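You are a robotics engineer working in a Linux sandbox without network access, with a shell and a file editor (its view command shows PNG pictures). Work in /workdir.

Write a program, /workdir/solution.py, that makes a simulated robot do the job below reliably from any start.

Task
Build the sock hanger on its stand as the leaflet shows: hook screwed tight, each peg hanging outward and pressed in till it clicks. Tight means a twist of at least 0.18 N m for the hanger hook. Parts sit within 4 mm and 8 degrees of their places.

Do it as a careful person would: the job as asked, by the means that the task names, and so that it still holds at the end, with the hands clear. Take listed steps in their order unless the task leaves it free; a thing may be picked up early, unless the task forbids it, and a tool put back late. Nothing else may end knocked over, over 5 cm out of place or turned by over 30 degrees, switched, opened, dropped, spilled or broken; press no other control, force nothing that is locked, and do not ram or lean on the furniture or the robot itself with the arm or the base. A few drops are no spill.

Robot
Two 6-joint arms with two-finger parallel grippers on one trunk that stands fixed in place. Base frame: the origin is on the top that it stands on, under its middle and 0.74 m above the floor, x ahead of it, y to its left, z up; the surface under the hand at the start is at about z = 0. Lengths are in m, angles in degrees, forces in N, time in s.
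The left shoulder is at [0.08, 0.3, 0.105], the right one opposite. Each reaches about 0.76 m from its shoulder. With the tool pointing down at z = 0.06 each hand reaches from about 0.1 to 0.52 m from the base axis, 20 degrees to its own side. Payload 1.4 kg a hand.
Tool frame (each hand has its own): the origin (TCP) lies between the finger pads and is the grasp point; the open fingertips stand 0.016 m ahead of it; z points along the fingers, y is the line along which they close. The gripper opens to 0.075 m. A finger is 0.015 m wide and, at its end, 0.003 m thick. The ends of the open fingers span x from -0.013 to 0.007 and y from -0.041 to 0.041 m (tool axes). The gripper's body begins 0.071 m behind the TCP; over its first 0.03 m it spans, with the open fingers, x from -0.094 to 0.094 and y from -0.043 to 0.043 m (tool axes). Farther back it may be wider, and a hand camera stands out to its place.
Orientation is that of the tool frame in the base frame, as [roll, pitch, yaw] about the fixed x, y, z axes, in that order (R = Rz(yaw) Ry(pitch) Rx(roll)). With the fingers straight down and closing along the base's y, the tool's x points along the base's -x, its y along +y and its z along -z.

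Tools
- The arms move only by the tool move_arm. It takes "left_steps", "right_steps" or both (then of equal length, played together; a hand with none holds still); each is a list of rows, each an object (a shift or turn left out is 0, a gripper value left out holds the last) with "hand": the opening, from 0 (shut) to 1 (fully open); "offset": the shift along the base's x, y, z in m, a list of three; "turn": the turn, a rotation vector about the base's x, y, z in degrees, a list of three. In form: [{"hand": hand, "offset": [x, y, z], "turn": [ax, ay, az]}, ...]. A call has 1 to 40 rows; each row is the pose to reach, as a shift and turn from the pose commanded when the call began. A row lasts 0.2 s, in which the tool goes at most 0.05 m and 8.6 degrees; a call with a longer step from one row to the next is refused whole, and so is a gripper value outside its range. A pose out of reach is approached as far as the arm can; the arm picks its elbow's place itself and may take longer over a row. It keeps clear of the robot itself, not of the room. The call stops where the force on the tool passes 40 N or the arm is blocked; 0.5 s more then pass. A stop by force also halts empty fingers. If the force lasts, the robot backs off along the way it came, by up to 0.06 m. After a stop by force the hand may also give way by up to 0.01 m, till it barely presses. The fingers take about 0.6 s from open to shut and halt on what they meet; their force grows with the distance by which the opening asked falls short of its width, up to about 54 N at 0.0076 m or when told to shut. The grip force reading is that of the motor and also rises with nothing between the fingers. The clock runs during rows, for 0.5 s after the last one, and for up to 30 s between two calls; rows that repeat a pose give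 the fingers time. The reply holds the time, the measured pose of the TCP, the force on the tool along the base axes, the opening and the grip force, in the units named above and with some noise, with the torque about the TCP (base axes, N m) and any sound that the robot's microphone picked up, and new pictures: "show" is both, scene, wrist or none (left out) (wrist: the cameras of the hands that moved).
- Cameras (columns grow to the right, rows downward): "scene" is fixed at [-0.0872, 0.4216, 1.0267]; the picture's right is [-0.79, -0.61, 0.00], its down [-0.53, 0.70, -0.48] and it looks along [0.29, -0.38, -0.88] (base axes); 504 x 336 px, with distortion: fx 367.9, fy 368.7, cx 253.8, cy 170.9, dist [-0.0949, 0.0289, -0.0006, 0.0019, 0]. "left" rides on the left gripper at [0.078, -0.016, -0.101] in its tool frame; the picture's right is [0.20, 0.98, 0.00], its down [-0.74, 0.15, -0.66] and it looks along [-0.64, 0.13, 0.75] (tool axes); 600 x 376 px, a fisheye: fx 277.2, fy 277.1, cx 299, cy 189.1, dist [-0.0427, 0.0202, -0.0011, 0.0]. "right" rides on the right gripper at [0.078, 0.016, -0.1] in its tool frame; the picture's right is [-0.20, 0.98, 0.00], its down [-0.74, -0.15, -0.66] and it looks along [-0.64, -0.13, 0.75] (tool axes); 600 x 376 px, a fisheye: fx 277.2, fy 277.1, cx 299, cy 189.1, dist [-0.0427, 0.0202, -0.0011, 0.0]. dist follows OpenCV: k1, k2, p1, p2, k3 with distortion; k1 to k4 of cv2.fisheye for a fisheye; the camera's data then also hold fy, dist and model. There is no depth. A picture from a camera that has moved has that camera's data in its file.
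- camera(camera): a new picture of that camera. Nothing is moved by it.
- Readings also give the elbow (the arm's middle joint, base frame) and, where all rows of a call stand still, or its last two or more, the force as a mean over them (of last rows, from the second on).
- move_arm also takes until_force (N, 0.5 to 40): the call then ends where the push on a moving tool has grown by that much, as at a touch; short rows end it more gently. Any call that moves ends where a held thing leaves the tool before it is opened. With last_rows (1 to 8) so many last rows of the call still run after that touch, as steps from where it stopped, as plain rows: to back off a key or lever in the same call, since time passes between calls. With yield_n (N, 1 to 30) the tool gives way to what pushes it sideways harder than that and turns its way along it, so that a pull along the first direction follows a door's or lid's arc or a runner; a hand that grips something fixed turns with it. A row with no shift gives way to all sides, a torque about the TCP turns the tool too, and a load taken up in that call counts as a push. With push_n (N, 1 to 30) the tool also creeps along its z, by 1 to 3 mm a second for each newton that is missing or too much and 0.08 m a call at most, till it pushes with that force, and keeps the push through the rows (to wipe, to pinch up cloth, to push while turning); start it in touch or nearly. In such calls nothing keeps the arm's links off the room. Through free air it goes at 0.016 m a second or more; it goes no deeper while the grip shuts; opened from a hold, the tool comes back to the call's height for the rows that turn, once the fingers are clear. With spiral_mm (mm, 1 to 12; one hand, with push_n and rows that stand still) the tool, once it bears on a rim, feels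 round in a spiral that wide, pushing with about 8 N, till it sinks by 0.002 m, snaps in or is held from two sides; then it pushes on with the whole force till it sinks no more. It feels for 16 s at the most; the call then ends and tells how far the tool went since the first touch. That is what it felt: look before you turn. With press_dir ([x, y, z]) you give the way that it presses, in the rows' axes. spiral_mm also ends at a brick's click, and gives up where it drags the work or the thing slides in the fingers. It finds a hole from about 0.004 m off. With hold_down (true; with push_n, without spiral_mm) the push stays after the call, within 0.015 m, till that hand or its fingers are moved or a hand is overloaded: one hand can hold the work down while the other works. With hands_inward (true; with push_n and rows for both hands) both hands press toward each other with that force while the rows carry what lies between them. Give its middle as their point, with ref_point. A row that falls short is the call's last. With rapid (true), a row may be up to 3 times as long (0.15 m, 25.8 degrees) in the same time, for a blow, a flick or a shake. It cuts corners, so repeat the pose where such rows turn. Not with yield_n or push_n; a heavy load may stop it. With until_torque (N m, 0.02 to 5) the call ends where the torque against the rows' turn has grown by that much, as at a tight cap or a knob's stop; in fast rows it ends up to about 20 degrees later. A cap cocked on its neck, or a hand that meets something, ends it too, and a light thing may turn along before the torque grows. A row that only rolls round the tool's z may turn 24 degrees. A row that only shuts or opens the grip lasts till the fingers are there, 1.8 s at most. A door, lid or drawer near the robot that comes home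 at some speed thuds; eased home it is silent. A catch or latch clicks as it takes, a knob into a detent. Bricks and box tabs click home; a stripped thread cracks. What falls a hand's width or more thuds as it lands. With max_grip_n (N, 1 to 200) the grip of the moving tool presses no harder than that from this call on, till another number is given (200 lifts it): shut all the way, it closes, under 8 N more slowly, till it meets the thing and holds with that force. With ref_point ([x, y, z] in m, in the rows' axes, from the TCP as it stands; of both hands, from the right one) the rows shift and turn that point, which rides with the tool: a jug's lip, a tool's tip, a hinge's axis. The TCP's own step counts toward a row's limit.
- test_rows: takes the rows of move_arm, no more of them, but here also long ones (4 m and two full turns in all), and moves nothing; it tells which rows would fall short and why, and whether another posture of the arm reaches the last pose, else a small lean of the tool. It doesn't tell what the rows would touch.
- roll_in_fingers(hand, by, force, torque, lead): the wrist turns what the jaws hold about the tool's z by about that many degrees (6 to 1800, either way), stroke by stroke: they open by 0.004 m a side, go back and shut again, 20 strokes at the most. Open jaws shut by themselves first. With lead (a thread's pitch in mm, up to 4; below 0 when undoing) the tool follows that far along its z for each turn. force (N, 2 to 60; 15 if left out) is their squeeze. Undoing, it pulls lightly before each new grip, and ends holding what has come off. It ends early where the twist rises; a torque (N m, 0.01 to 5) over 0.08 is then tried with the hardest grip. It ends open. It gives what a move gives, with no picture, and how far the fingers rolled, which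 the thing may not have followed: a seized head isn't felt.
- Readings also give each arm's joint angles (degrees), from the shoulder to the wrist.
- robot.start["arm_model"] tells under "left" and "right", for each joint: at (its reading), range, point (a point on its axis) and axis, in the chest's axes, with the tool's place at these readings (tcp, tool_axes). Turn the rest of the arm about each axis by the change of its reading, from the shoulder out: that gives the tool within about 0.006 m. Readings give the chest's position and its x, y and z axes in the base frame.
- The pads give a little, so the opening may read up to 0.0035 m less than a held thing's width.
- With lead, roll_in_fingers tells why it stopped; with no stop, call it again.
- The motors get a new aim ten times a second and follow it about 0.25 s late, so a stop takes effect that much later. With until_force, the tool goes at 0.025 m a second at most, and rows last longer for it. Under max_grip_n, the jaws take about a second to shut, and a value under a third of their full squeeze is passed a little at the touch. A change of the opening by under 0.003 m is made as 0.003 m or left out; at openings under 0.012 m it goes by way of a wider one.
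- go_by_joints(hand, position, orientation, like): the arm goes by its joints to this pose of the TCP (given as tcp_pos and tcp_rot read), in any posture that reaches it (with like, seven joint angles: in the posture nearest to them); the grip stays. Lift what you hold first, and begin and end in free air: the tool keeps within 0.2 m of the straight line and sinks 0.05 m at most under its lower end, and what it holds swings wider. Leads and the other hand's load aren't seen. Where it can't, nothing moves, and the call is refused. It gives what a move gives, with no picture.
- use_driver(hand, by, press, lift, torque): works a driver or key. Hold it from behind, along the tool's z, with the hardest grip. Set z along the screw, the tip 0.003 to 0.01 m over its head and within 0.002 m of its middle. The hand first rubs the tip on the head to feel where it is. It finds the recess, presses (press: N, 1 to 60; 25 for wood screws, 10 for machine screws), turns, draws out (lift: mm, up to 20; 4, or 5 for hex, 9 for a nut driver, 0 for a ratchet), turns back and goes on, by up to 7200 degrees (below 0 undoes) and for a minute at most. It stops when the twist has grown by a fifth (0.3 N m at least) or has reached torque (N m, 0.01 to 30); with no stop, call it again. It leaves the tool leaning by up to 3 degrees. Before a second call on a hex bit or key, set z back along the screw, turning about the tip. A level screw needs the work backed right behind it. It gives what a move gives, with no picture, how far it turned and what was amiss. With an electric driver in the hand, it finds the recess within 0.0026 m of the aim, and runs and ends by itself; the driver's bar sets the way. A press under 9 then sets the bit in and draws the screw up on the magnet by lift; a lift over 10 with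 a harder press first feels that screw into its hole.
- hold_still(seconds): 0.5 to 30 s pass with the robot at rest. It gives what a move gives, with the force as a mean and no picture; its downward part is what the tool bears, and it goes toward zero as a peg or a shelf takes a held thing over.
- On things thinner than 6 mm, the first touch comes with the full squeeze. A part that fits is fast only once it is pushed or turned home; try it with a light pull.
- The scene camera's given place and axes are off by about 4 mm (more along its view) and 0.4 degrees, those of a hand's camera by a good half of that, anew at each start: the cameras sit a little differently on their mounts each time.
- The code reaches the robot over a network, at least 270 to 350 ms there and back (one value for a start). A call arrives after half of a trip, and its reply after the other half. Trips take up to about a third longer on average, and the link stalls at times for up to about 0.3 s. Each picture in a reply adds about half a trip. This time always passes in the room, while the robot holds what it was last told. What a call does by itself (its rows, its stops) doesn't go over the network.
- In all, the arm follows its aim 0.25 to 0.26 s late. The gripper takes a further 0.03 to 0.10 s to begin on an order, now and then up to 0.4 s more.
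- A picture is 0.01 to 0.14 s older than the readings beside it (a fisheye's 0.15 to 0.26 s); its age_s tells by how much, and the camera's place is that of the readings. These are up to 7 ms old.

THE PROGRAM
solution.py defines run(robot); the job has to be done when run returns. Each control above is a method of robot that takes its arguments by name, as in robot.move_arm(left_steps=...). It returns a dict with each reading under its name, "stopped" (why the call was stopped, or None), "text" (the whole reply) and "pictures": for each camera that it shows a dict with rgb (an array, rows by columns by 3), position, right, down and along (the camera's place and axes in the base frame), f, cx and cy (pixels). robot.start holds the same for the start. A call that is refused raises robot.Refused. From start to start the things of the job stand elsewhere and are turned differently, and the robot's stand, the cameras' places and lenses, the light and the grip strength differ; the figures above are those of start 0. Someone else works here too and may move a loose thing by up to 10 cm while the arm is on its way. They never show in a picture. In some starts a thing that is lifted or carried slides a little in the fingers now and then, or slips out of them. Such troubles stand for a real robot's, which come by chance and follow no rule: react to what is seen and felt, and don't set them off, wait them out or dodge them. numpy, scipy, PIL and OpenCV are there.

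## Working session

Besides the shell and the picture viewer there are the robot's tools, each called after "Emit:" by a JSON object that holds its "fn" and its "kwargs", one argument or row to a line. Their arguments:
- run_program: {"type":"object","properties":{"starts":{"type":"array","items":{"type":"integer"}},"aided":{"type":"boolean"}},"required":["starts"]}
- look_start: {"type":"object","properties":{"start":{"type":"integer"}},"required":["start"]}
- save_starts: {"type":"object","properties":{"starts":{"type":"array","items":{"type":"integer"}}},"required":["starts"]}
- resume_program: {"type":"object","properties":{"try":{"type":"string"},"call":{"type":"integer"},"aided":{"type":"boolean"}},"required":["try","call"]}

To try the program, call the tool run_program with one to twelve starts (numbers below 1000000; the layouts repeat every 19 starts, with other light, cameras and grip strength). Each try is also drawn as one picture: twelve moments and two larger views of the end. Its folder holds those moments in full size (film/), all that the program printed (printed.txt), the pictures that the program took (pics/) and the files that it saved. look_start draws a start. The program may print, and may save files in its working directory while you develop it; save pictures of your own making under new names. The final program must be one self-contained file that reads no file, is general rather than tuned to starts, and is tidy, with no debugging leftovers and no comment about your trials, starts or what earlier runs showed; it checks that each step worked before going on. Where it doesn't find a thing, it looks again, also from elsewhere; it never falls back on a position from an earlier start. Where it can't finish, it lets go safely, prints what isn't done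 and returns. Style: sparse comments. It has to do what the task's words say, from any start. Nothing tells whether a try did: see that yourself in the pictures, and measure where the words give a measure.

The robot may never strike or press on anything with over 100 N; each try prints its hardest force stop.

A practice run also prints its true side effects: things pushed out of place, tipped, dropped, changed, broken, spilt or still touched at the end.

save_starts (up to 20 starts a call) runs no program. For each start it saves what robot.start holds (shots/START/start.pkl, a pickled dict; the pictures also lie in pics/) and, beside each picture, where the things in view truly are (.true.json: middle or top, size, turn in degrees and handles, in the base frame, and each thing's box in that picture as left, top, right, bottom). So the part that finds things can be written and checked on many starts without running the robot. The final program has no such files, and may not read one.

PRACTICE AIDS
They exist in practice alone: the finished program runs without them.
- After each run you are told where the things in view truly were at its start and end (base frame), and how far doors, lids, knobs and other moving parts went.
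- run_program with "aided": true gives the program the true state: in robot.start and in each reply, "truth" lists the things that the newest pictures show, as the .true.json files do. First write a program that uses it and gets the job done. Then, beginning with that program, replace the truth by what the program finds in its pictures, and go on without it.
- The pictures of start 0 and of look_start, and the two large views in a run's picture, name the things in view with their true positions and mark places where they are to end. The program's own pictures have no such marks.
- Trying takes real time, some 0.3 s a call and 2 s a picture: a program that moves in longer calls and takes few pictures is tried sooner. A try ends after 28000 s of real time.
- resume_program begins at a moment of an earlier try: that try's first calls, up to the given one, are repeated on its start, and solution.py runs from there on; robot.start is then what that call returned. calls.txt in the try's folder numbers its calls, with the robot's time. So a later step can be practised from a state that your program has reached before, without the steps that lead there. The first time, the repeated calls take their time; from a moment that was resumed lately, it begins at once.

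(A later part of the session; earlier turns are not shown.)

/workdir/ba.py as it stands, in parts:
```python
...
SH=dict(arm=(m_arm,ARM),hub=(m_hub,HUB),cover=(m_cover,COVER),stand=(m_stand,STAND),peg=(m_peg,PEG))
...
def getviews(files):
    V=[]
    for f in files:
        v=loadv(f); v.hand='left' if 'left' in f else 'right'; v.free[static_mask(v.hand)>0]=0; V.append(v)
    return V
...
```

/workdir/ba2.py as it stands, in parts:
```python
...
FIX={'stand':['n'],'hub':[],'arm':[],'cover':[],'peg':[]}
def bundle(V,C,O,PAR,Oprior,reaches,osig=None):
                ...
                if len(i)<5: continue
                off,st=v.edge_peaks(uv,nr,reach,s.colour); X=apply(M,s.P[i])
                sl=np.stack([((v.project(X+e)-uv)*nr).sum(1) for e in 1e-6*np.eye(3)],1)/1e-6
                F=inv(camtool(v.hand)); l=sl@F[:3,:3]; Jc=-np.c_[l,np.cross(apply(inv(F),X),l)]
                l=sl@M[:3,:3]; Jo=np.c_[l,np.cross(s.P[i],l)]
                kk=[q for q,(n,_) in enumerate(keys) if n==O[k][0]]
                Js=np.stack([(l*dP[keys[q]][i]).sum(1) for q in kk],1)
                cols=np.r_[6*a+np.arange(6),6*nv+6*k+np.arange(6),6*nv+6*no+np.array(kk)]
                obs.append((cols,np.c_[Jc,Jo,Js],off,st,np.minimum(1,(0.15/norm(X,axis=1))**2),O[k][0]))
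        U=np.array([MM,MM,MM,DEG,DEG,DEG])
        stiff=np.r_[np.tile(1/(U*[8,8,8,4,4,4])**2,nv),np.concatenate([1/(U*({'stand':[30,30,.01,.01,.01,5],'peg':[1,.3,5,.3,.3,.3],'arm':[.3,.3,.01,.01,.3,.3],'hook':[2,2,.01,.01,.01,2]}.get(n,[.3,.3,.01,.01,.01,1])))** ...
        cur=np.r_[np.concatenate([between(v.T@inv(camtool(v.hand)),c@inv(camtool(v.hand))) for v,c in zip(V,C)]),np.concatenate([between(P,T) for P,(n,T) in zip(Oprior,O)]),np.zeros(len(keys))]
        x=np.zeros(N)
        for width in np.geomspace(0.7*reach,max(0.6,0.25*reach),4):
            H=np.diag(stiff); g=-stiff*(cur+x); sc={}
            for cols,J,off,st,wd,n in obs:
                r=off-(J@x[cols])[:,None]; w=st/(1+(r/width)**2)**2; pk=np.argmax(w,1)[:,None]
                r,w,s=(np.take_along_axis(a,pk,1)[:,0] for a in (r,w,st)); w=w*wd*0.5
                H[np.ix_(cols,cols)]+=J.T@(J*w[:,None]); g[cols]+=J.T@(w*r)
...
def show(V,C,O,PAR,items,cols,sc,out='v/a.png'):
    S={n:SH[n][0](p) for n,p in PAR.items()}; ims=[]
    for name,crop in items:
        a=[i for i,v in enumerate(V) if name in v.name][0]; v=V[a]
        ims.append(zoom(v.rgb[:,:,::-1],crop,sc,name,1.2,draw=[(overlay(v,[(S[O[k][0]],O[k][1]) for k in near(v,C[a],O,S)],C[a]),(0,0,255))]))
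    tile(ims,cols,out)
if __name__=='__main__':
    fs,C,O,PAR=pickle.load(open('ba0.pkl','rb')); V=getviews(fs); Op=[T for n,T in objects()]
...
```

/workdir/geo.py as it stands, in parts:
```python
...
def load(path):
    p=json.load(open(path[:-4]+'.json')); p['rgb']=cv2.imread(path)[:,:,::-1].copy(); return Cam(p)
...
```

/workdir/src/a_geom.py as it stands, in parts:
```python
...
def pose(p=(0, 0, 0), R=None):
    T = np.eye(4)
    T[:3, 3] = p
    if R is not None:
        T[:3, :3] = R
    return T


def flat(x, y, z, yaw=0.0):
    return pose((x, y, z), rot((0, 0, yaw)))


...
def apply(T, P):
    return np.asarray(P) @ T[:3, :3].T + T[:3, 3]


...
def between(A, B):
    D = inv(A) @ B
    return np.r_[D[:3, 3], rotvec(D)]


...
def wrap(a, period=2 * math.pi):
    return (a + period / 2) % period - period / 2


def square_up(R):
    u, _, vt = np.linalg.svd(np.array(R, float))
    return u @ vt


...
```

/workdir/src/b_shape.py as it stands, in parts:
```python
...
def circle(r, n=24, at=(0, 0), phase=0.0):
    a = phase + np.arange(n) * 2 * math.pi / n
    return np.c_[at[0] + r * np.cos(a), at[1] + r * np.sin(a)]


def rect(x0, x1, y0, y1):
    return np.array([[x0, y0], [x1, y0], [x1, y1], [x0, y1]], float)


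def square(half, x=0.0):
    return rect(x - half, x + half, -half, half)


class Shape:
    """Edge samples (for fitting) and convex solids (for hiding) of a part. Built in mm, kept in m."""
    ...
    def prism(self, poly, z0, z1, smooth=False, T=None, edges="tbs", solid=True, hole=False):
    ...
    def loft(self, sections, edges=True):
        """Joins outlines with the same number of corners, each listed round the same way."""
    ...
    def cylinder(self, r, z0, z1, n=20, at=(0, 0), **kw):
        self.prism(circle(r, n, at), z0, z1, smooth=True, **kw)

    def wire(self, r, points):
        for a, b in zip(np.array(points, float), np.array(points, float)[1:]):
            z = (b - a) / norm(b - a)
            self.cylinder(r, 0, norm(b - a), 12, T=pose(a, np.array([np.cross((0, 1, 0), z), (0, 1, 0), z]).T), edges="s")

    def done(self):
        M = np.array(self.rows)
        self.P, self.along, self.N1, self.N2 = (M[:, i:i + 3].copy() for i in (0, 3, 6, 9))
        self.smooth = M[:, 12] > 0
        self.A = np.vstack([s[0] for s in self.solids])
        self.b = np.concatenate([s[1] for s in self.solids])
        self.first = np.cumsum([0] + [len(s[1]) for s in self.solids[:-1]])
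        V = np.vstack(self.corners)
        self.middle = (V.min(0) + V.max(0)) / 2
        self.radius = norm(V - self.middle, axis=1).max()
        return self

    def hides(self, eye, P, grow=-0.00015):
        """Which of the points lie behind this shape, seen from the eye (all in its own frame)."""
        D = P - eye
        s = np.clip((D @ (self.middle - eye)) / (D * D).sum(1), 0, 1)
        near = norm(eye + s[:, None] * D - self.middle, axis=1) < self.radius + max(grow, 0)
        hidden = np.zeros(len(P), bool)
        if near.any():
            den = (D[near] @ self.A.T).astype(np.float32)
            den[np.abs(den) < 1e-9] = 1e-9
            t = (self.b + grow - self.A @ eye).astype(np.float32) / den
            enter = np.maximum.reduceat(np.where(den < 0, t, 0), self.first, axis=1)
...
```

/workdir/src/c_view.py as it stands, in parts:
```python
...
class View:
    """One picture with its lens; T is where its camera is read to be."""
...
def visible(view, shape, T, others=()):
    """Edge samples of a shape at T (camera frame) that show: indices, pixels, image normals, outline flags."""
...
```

View /workdir/v/a.png

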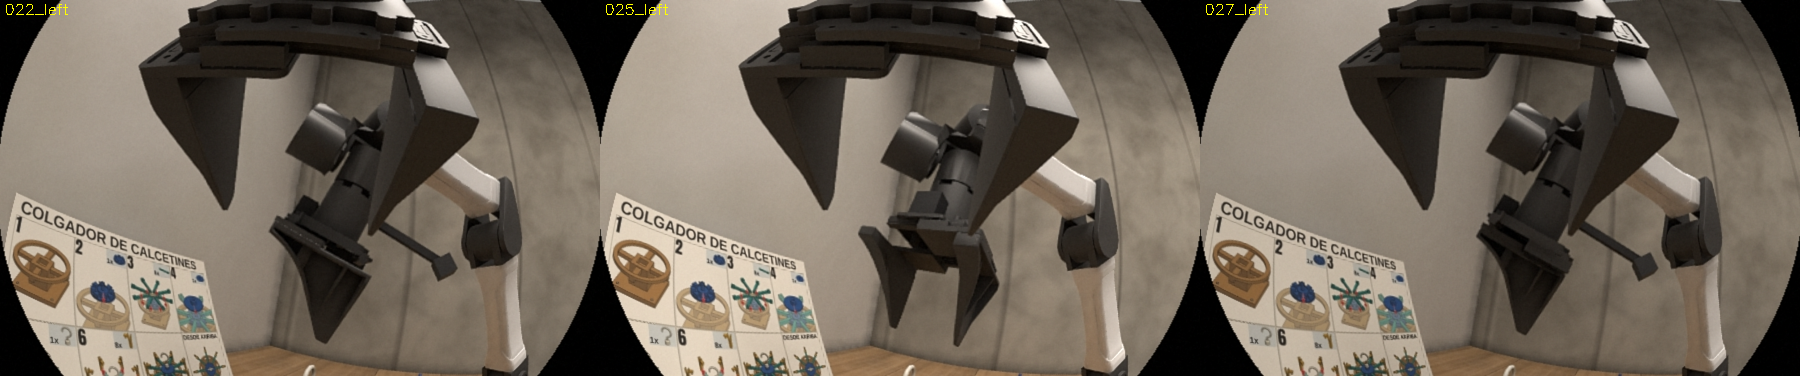

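View /workdir/v/b.png

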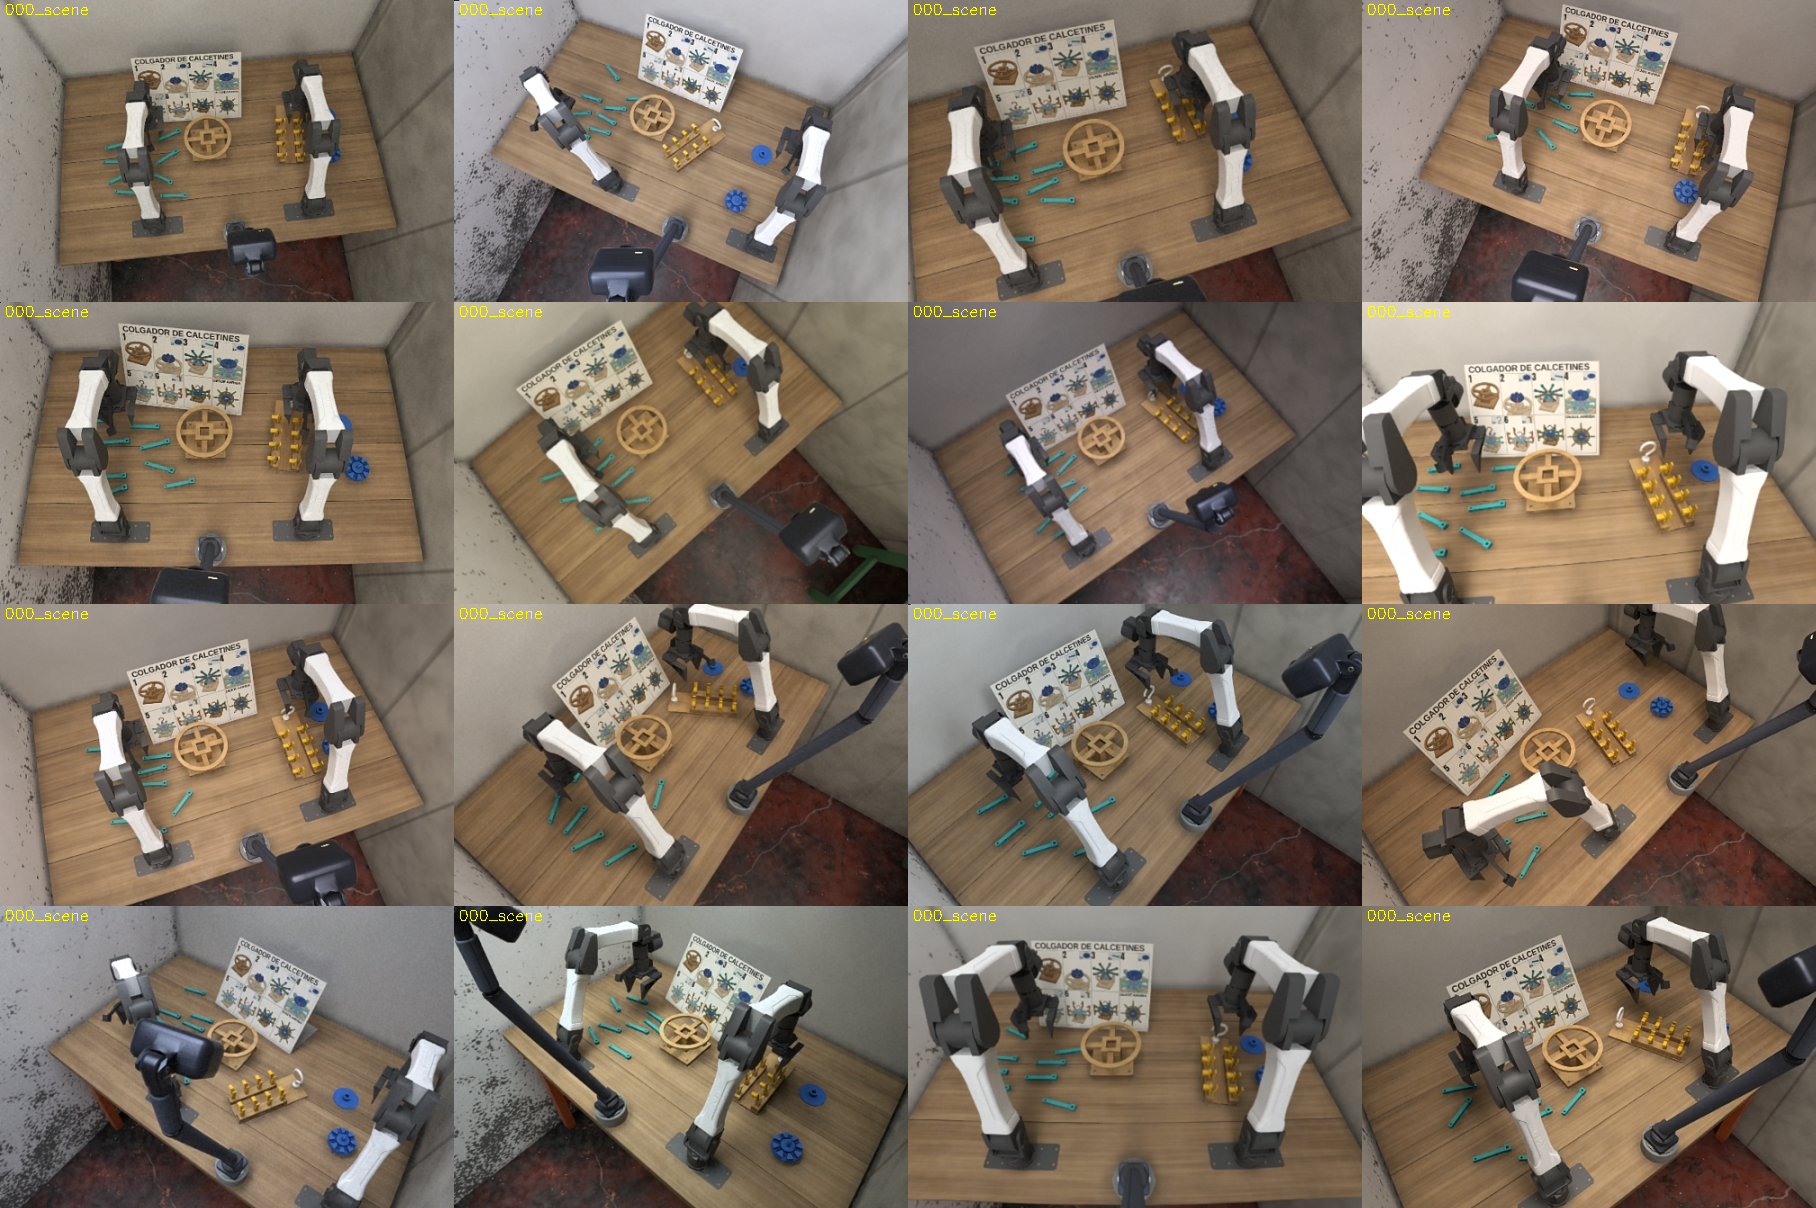

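```bash
cd /workdir && python3 - <<'E'
s=open('src/b_shape.py').read()
s=s.replace('''        self.radius = norm(V - self.middle, axis=1).max()
        return self
''','''        self.radius = norm(V - self.middle, axis=1).max()
        self.box = V.min(0), V.max(0)
        self.probes = np.vstack([V, self.P])
        self.probes = self.probes[np.unique(np.rint(self.probes / 0.003), axis=0, return_index=True)[1]]
        return self

    def distance(self, P, cap):
        """About how far the nearest of the points is from this shape, up to the cap; below 0 if inside."""
        P = P[((P > self.box[0] - cap) & (P < self.box[1] + cap)).all(1)]
        if len(P) == 0:
            return cap
        return min(cap, float(np.maximum.reduceat(P @ self.A.T - self.b, self.first, axis=1).min()))
''')
s+='''

def gap(these, those, cap=0.02):
    """The least distance between two lists of placed shapes, up to the cap."""
    for a, A in these:
        centre, Ai = apply(A, a.middle), inv(A)
        for b, B in those:
            if norm(apply(B, b.middle) - centre) < a.radius + b.radius + cap:
                M = Ai @ B
                cap = a.distance(apply(M, b.probes), cap)
                cap = b.distance(apply(inv(M), a.probes), cap)
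                if cap <= 0:
                    return cap
    return cap
'''
open('src/b_shape.py','w').write(s)
E
cat > src/e_parts.py <<'E'


# ---------------------------------------------------------------- the parts, as measured (mm)

SIDEWAYS = pose(R=rot((math.pi / 2, 0, 0)))


def arm_shape():
    """Origin under the round hole, x toward the head."""
    s = Shape("teal")
    s.prism(rect(-7.5, 82, -5.85, 5.85), 0, 11.6)
    s.prism(rect(82, 99.1, -8.6, 8.6), 0, 14.5)
    s.prism(square(3.5, 90.5), 0, 14.5, edges="t", hole=True)
    s.prism(circle(2.85, 10), 0, 11.6, edges="t", hole=True)
    return s.done()


def hub_shape():
    """Origin under the foot, x toward a pin."""
    s = Shape("blue")
    s.cylinder(14, 0, 14, edges="")
    s.cylinder(44.8, 14, 20, 64)
    s.cylinder(20, 20, 31.8, 40)
    s.cylinder(7.04, 31.8, 48.8, 16)
    s.cylinder(3.9, 48.8, 61, 12, edges="s")
    s.cylinder(3, 61, 62, 12, edges="t")
    for k in range(8):
        s.prism([[24.9, -3], [41.9, -10], [41.9, 10], [24.9, 3]], 20, 31.2, T=flat(0, 0, 0, (k + 0.5) * 45 * DEG))
        s.cylinder(1.3, 20, 28.9, 8, at=(30, 0), T=flat(0, 0, 0, k * 45 * DEG), edges="t")
    return s.done()


def cover_shape():
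    s = Shape("blue")
    s.cylinder(44.8, 0, 3.8, 64)
    s.cylinder(13.7, 3.8, 18.3, 32)
    s.prism(circle(7.5, 20), 0, 18.3, edges="t", hole=True)
    return s.done()


def hook_shape():
    """Origin under the cap, the ring in the x-z plane."""
    s = Shape("white")
    s.cylinder(13.05, 0, 13.8, 12)
    s.loft([np.c_[circle(r, 12), np.full(12, z)] for r, z in ((13.05, 13.8), (3.2, 21))], edges=False)
    ring = [(24 * math.cos(a) - 0.7, 0, 63.5 + 24 * math.sin(a)) for a in np.linspace(-40, 200, 9) * DEG]
    s.wire(3.2, [(0, 0, 21), (0, 0, 35)] + ring)
    return s.done()


def peg_shape():
    """Origin on the pin's axis under the block, x toward the clip."""
    s = Shape("yellow", 1.5)
    s.prism([[-6.9, 0], [12.8, 0], [12.05, 7.2], [-6.9, 7.2]], -5.88, 5.88, T=SIDEWAYS)
    s.prism(square(2.76), -10, 0)
    leg = np.array([[14.9, -18.7], [19.9, -18.7], [14.55, 15.4], [11.15, 15.4]])
    s.prism(leg, -5.83, 5.83, T=SIDEWAYS)
    s.prism(([42, 0] + leg * [-1, 1])[::-1], -5.83, 5.83, T=SIDEWAYS)
    s.prism([[14.1, -52], [27.9, -52], [27.1, -18.7], [14.9, -18.7]], -5.83, 5.83, T=SIDEWAYS)
    return s.done()


def stand_shape():
    s = Shape(None, 3.0)
    s.prism(square(69.9), 0, 12.6)
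    s.prism(square(30), 12.6, 83.8)
    s.prism(square(15.7), 0, 83.8, edges="t", hole=True)
    outer, inner = (circle(r, 32, phase=-2.7 * DEG) for r in (94.4, 80.1))
    s.prism(outer, 80, 89.7, smooth=True, solid=False)
    s.prism(inner, 80, 89.7, edges="tb", hole=True)
    for i in range(32):
        s.prism([inner[i - 1], outer[i - 1], outer[i], inner[i]], 80, 89.7, edges="")
    for k in range(4):
        s.prism(rect(30, 82, -8.9, 8.9), 68.2, 79.5, T=flat(0, 0, 0, k * 90 * DEG))
    return s.done()


def finger_shape(side):
    """In the tool's axes, with the gripping face at y = 0."""
    s = Shape(None, 1.5)
    s.loft([[(near, side * back, z), (near, side * thick, z), (far, side * thin, z), (far, 0, z)]
            for z, near, far, back, thick, thin in
            ((14.8, 7, -5, 0, 2.7, 2.7), (-12.75, 7, -26.6, 0.66, 7.3, 2.7), (-50, 7, -45, 3.1, 22.8, 7.3))])
    return s.done()


def box_shape(*boxes):
    s = Shape(None, 4.0)
    for x0, x1, y0, y1, z0, z1 in boxes:
        s.prism(rect(x0, x1, y0, y1), z0, z1)
    return s.done()


ARM, HUB, COVER, HOOK, PEG, STAND = (f() for f in (arm_shape, hub_shape, cover_shape, hook_shape, peg_shape, stand_shape))
FINGERS = {side: finger_shape(side) for side in (1, -1)}
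FINGER_BASES = {side: box_shape((-65, 7, *sorted((0, side * 23)), -62, -48), (-90, 7, *sorted((0, side * 23)), -72, -56))
                for side in (1, -1)}
WRIST = box_shape((-92, 7, -45, 45, -100, -62), (-78, -10, -34, 34, -220, -100))
CAMERA = box_shape((-15, 15, -15, 15, -26, 2))
CAMERA_ROD = box_shape((-15, 85, -22, 22, -128, -108))
E
cat > src/f_chain.py <<'E'


# ---------------------------------------------------------------- an arm's joints

def angle_about(axis, a, b):
    return math.atan2(axis @ np.cross(a, b), a @ b - (a @ axis) * (b @ axis))


class Chain:
    """A turning base, three pitch joints and two crossing wrist joints."""

    def __init__(self, model, chest):
        use = [i for i, (lo, hi) in enumerate(model["range"]) if hi > lo]
        self.at = np.array(model["at"])[use] * DEG
        self.lo, self.hi = np.array(model["range"])[use].T * DEG
        self.point = np.array(model["point"])[use] + chest
        self.axis = np.array(model["axis"])[use]
        self.axis /= norm(self.axis, axis=1)[:, None]
        self.home = pose(np.array(model["tcp"]) + chest, square_up(np.array(model["tool_axes"]).T))
        self.wrist = self.point[5] + self.axis[5] * (self.axis[5] @ (self.point[4] - self.point[5]))
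        self.base = self.point[0]

    def frames(self, q):
        """The tool's pose, and each joint's place and axis."""
        M, points, axes = np.eye(4), [], []
        for p, a, turn in zip(self.point, self.axis, q - self.at):
            points.append(apply(M, p))
            axes.append(M[:3, :3] @ a)
            R = rot(a * turn)
            M = M @ pose(p - R @ p, R)
        return M @ self.home, np.array(points), np.array(axes)

    def tool(self, q):
        return self.frames(q)[0]

    def solve(self, T):
        """Joint angles for a pose, within their ranges or not; None if it is too far away."""
        p, a, n = self.point, self.axis, self.axis[1]
        M = T @ inv(self.home)
        first = angle_about(a[0], self.wrist - p[0], apply(M, self.wrist) - p[0])
        back = rot(-a[0] * first)
        R, wrist = back @ M[:3, :3], p[0] + back @ (apply(M, self.wrist) - p[0])
        roll = R @ a[5]
        pitch = angle_about(n, a[5], roll)
        P = rot(n * pitch)
        fifth = angle_about(a[4], a[5], P.T @ roll)
        sixth = angle_about(a[5], a[4], (P @ rot(a[4] * fifth)).T @ R @ a[4])
        upper, fore, span = p[2] - p[1], p[3] - p[2], wrist + P @ (p[3] - self.wrist) - p[1]
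        bend = (span @ span - upper @ upper - fore @ fore) / (2 * norm(upper) * norm(fore))
        if abs(bend) > 0.985:
            return None
        now = angle_about(n, upper, fore)
        third = math.copysign(math.acos(bend), now) - now
        second = angle_about(n, upper + rot(n * third) @ fore, span)
        q = self.at + [first, second, third, pitch - second - third, fifth, sixth]
        middle = (self.lo + self.hi) / 2
        return middle + wrap(q - middle)

    def room(self, q):
        """How far the joints are from the nearest end of their ranges."""
        return -math.pi if q is None else float(min((q - self.lo).min(), (self.hi - q).min()))
E
cat > lib.py <<'E'
import glob,os,json,pickle,sys,time
for f in sorted(glob.glob('/workdir/src/[a-y]_*.py')): exec(compile(open(f).read(),f,'exec'))
np.set_printoptions(suppress=True,linewidth=200,precision=2)
def loadv(path):
    p=json.load(open(path[:-4]+'.json')); p['rgb']=cv2.imread(path)[:,:,::-1].copy(); v=View(p); v.name=path; return v
def shot(k): return pickle.load(open(f'/workdir/shots/{k}/start.pkl','rb'))
def truths(k):
    out={}
    for c in ('scene','left','right'):
        for t in json.load(open(f'/workdir/shots/{k}/pics/000_{c}.true.json'))['things']: out[(t['name'],tuple(t['centre']))]=t
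    return list(out.values())
def overlay(view,objs,C):
    out=[np.zeros((0,2))]; Ts=[(s,inv(C)@T) for s,T in objs]
    for k,(s,T) in enumerate(Ts):
        i,uv,n,o=visible(view,s,T,Ts[:k]+Ts[k+1:]); out.append(uv)
    return np.vstack(out)
E
cat > t10.py <<'E'
from lib import *
for k in (0,2):
  d=shot(k)
  for h in HANDS:
    c=Chain(d['arm_model'][h],np.array(d['chest position'])); rng=np.random.default_rng(0); E=[]
    t=time.time()
    for i in range(300):
        q=rng.uniform(c.lo,c.hi); q[2]=rng.uniform(.5,2.3); q[4]=rng.uniform(.5,2.6); T=c.tool(q); 
        W=apply(T@inv(c.home),c.wrist)-c.base; e=c.frames(q)
        s=c.solve(T)
        if s is not None and abs(s[0]-q[0])<.5: E.append(np.r_[(s-q)/DEG,between(T,c.tool(s))/[MM,MM,MM,DEG,DEG,DEG]])
    print(h,len(E),np.percentile(np.abs(E),95,axis=0),time.time()-t, c.base)
for k in range(19): print(k,{n:sum(t['name']==n for t in truths(k)) for n in ('hanger arm','sock peg','hanger hub','hub cover','hanger hook')})
E
python3 t10.py; python3 t7.py | tail -7
```

```text
left 234 [0.   0.   0.01 0.01 0.   0.   0.01 0.01 0.01 0.   0.   0.  ] 0.1689438819885254 [0.06 0.3  0.06]
right 234 [0.03 0.01 0.02 0.02 0.02 0.03 0.03 0.03 0.04 0.   0.   0.  ] 0.1664876937866211 [ 0.06 -0.3   0.06]
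left 234 [0.01 0.01 0.02 0.01 0.01 0.01 0.02 0.02 0.03 0.   0.   0.  ] 0.17172002792358398 [0.06 0.3  0.06]
right 234 [0.02 0.   0.01 0.02 0.01 0.02 0.01 0.01 0.02 0.   0.   0.  ] 0.16924142837524414 [ 0.06 -0.3   0.06]
0 {'hanger arm': 8, 'sock peg': 5, 'hanger hub': 1, 'hub cover': 1, 'hanger hook': 1}
1 {'hanger arm': 8, 'sock peg': 5, 'hanger hub': 1, 'hub cover': 1, 'hanger hook': 1}
2 {'hanger arm': 8, 'sock peg': 5, 'hanger hub': 1, 'hub cover': 1, 'hanger hook': 1}
3 {'hanger arm': 8, 'sock peg': 5, 'hanger hub': 1, 'hub cover': 1, 'hanger hook': 1}
4 {'hanger arm': 8, 'sock peg': 5, 'hanger hub': 1, 'hub cover': 1, 'hanger hook': 1}
5 {'hanger arm': 8, 'sock peg': 5, 'hanger hub': 1, 'hub cover': 1, 'hanger hook': 1}
6 {'hanger arm': 8, 'sock peg': 5, 'hanger hub': 1, 'hub cover': 1, 'hanger hook': 1}
7 {'hanger arm': 8, 'sock peg': 5, 'hanger hub': 1, 'hub cover': 1, 'hanger hook': 1}
8 {'hanger arm': 8, 'sock peg': 5, 'hanger hub': 1, 'hub cover': 1, 'hanger hook': 1}
9 {'hanger arm': 8, 'sock peg': 5, 'hanger hub': 1, 'hub cover': 1, 'hanger hook': 1}
10 {'hanger arm': 8, 'sock peg': 5, 'hanger hub': 1, 'hub cover': 1, 'hanger hook': 1}
11 {'hanger arm': 8, 'sock peg': 5, 'hanger hub': 1, 'hub cover': 1, 'hanger hook': 1}
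12 {'hanger arm': 8, 'sock peg': 5, 'hanger hub': 1, 'hub cover': 1, 'hanger hook': 1}
13 {'hanger arm': 8, 'sock peg': 5, 'hanger hub': 1, 'hub cover': 1, 'hanger hook': 1}
14 {'hanger arm': 8, 'sock peg': 5, 'hanger hub': 1, 'hub cover': 1, 'hanger hook': 1}
15 {'hanger arm': 8, 'sock peg': 5, 'hanger hub': 1, 'hub cover': 1, 'hanger hook': 1}
16 {'hanger arm': 8, 'sock peg': 5, 'hanger hub': 1, 'hub cover': 1, 'hanger hook': 1}
17 {'hanger arm': 8, 'sock peg': 5, 'hanger hub': 1, 'hub cover': 1, 'hanger hook': 1}
18 {'hanger arm': 8, 'sock peg': 5, 'hanger hub': 1, 'hub cover': 1, 'hanger hook': 1}
2 0.8231422052674258 0.6086506487651134
{'xa0': 6.84, 'xb0': -5.0, 't0': 2.7, 'z0': 14.76, 'xa1': 7.34, 'xb1': -26.62, 'g1': 0.66, 't1': 7.28, 'z1': -12.75, 'xa2': 7.3, 'xb2': -39.71, 'g2': 3.08, 't2': 22.83, 'z2': -50.0}
[[-1.91 -1.48 -5.42  0.21 -0.09 -0.27]
 [-0.12 -0.56 -3.   -0.07 -0.12 -0.04]]
[-0.03  0.04  0.04 -0.    0.01  0.01] [1.23 1.4  2.88 0.08 0.08 0.14]
read mount spread [0.84 0.63 0.54 0.08 0.14 0.17] [ 0.23 -0.32 -0.28  0.05 -0.   -0.  ]
true mount spread [1.21 1.25 2.68 0.1  0.18 0.2 ]
```

```bash
cd /workdir && python3 - <<'E'
s=open('models.py').read()
s=s.replace('def overlay','''def m_leaf(p):
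    s=Shape(None,6.0)
    s.prism(rect(0,1,-p['w'],p['w']),0,p['h'],T=pose((0,0,0),rot((0,p['a']*DEG,0))))
    return s.done()
LEAF=dict(w=185.,h=270.,a=15.)
def m_rack(p):
    s=Shape(None,3.0)
    s.prism(rect(p['x0'],p['x1'],p['y0'],p['y1']),0,p['t'])
    for r in (0,72): s.prism(rect(r+p['a0'],r+p['a1'],p['b0'],p['b1']),p['t'],p['h'])
    return s.done()
RACK=dict(x0=0.,x1=112.,y0=-25.,y1=260.,t=8.,a0=8.,a1=34.,b0=-20.,b1=170.,h=27.)
def overlay''')
open('models.py','w').write(s)
E
cat > t11.py <<'E'
from ba2 import *
SH['leaf']=(m_leaf,LEAF); FIX['leaf']=[]; SH['rack']=(m_rack,RACK); FIX['rack']=[]
fs,C,O,PAR=pickle.load(open('ba2.pkl','rb'))
V=getviews(fs)
pg=[T for n,T in O if n=='peg'][0].copy(); pg[2,3]=0
O.append(['rack',pg]); O.append(['leaf',flat(.575,.08,0,0)]); PAR['leaf']=dict(LEAF); PAR['rack']=dict(RACK)
import ba2
ba2.near=lambda v,C,O,S,lim=0:[k for k,(n,T) in enumerate(O) if n in('rack','leaf','peg')]
a=(0,0,600,376)
show(V,C,O,PAR,[('023_right',a),('024_right',a),('059_right',a),('056_right',a),('010_left',a),('012_left',a)],3,1.05)
E
python3 t11.py
```

```text
(no output)
```

View /workdir/v/a.png

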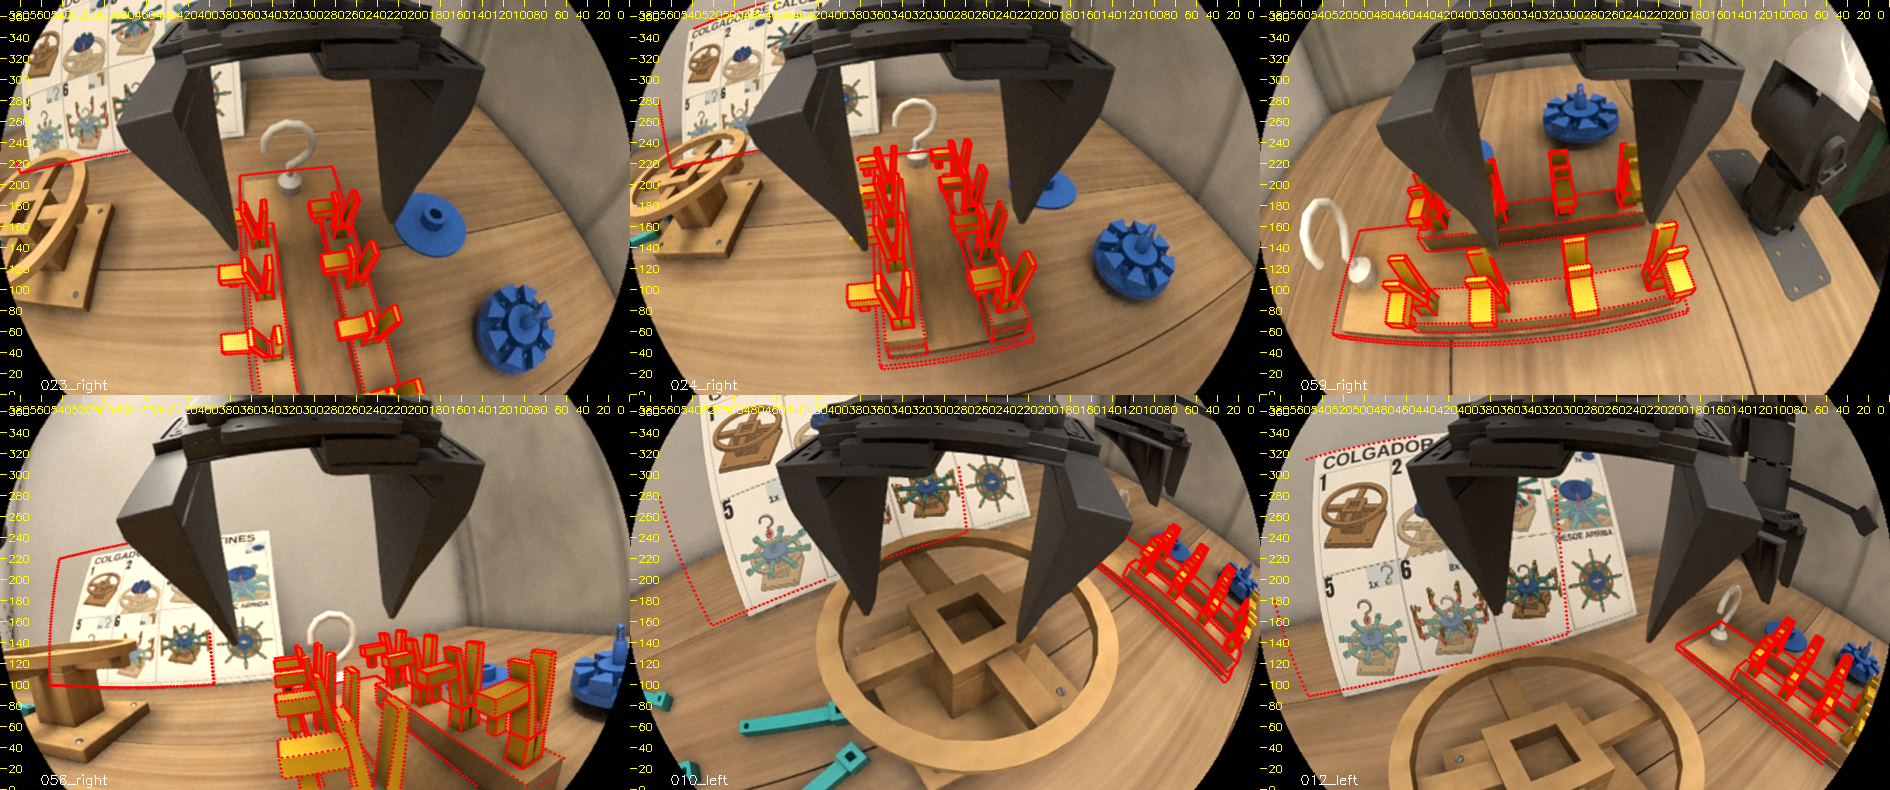

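```bash
cd /workdir && cat > t11.py <<'E'
from ba2 import *
SH['leaf']=(m_leaf,LEAF); FIX['leaf']=[]; SH['rack']=(m_rack,RACK); FIX['rack']=[]
fs,C,O,PAR=pickle.load(open('ba2.pkl','rb'))
V=getviews(fs)
pg=[T for n,T in O if n=='peg'][0].copy(); pg[2,3]=0
print(pg)
O.append(['rack',pg]); O.append(['leaf',flat(.582,.0,0,0)]); PAR['leaf']=dict(w=205.,h=275.,a=18.); PAR['rack']=dict(RACK,x0=7,x1=107,y0=-20,y1=255)
import ba2
ba2.near=lambda v,C,O,S,lim=0:[k for k,(n,T) in enumerate(O) if n in('rack','leaf','peg','stand')]
a=(0,0,600,376)
src=open('ba2.py').read().replace("'hook':","'leaf':[30,30,.01,.01,.01,5],'rack':[.01]*6,'hook':").replace('1/1.5**2','np.array([1/(20 if n=="leaf" else 4 if n=="rack" else .05)**2 for n,k in keys])').replace('np.minimum(1,(0.15/norm(X,axis=1))**2)','np.minimum(1,(0.3/norm(X,axis=1))**2)').split("if __name__")[0]
g={}; exec(src,g); g['FIX'].update(FIX); g['near']=ba2.near
g['bundle'](V,C,O,PAR,[T.copy() for n,T in O],[14,12,9,7,5,4,3])
print(O[-1][1],O[0][1])
show(V,C,O,PAR,[('023_right',a),('024_right',a),('059_right',a),('056_right',a),('010_left',a),('012_left',a)],3,1.05)
E
python3 t11.py
```

```text
[[ 0.01773652  0.99984078 -0.00195633  0.21766415]
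 [-0.99984211  0.0177386   0.00104804 -0.22168317]
 [ 0.00108258  0.00193743  0.99999754  0.        ]
 [ 0.          0.          0.          1.        ]]
14 {'stand': 0.819, 'leaf': 0.558, 'peg': 0.644, 'rack': 0.666}
12 {'stand': 0.828, 'leaf': 0.631, 'peg': 0.658, 'rack': 0.766}
9 {'stand': 0.836, 'leaf': 0.668, 'peg': 0.673, 'rack': 0.807}
7 {'stand': 0.845, 'leaf': 0.684, 'peg': 0.677, 'rack': 0.813}
5 {'stand': 0.856, 'leaf': 0.685, 'peg': 0.68, 'rack': 0.818}
4 {'stand': 0.858, 'leaf': 0.692, 'peg': 0.679, 'rack': 0.819}
3 {'stand': 0.858, 'leaf': 0.694, 'peg': 0.68, 'rack': 0.818}
arm x0=-7.55 L=90.47 hx0=8.49 hx1=8.62 w=5.82 h=11.30 hw=8.60 hh=14.14 hb=0.00 sq=3.44 r=2.80
hub f=13.31 z0=13.94 z1=20.14 R=44.77 rb=19.98 zb=31.88 rs=7.04 zs=48.92 rt=2.97 zt=62.00 a0=24.88 b0=3.02 a1=41.87 b1=10.00 z2=31.24 pr=1.31 pR=29.92 pz=28.99
cover R=44.76 t=3.80 rb=13.70 h=18.50 r=7.49
stand B=69.82 bt=12.76 P=29.81 pz=83.69 S=15.67 Ro=94.37 Ri=80.03 r0=80.07 r1=89.46 sw=8.88 s0=68.19 s1=79.51 ph=-2.77
peg w=5.83 bw=5.94 bx0=-6.89 ix=12.85 sl=0.11 bh=7.21 pw=2.75 pl=10.21 cx=21.03 zk=-18.64 tk=4.83 zt=15.16 tt=3.42 dz=0.11 fw=6.89 zb=-33.34
leaf w=207.83 h=294.73? a=25.91
rack x0=4.69 x1=109.09 y0=-16.86 y1=249.89 t=7.44 a0=7.14 a1=34.86 b0=-14.66 b1=165.11 h=27.13
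[[ 9.99865332e-01 -1.64108883e-02  5.29292605e-08  5.76280788e-01]
 [ 1.64108883e-02  9.99865332e-01 -1.38944356e-05 -4.63196168e-03]
 [ 1.75097899e-07  1.38934331e-05  1.00000000e+00  4.70177738e-07]
 [ 0.00000000e+00  0.00000000e+00  0.00000000e+00  1.00000000e+00]] [[ 9.99998155e-01  1.92061839e-03 -2.42748671e-05  3.81132811e-01]
 [-1.92061793e-03  9.99998155e-01  1.91408657e-05  2.04378770e-02]
 [ 2.43115846e-05 -1.90942077e-05  1.00000000e+00 -2.65061110e-08]
 [ 0.00000000e+00  0.00000000e+00  0.00000000e+00  1.00000000e+00]]
```

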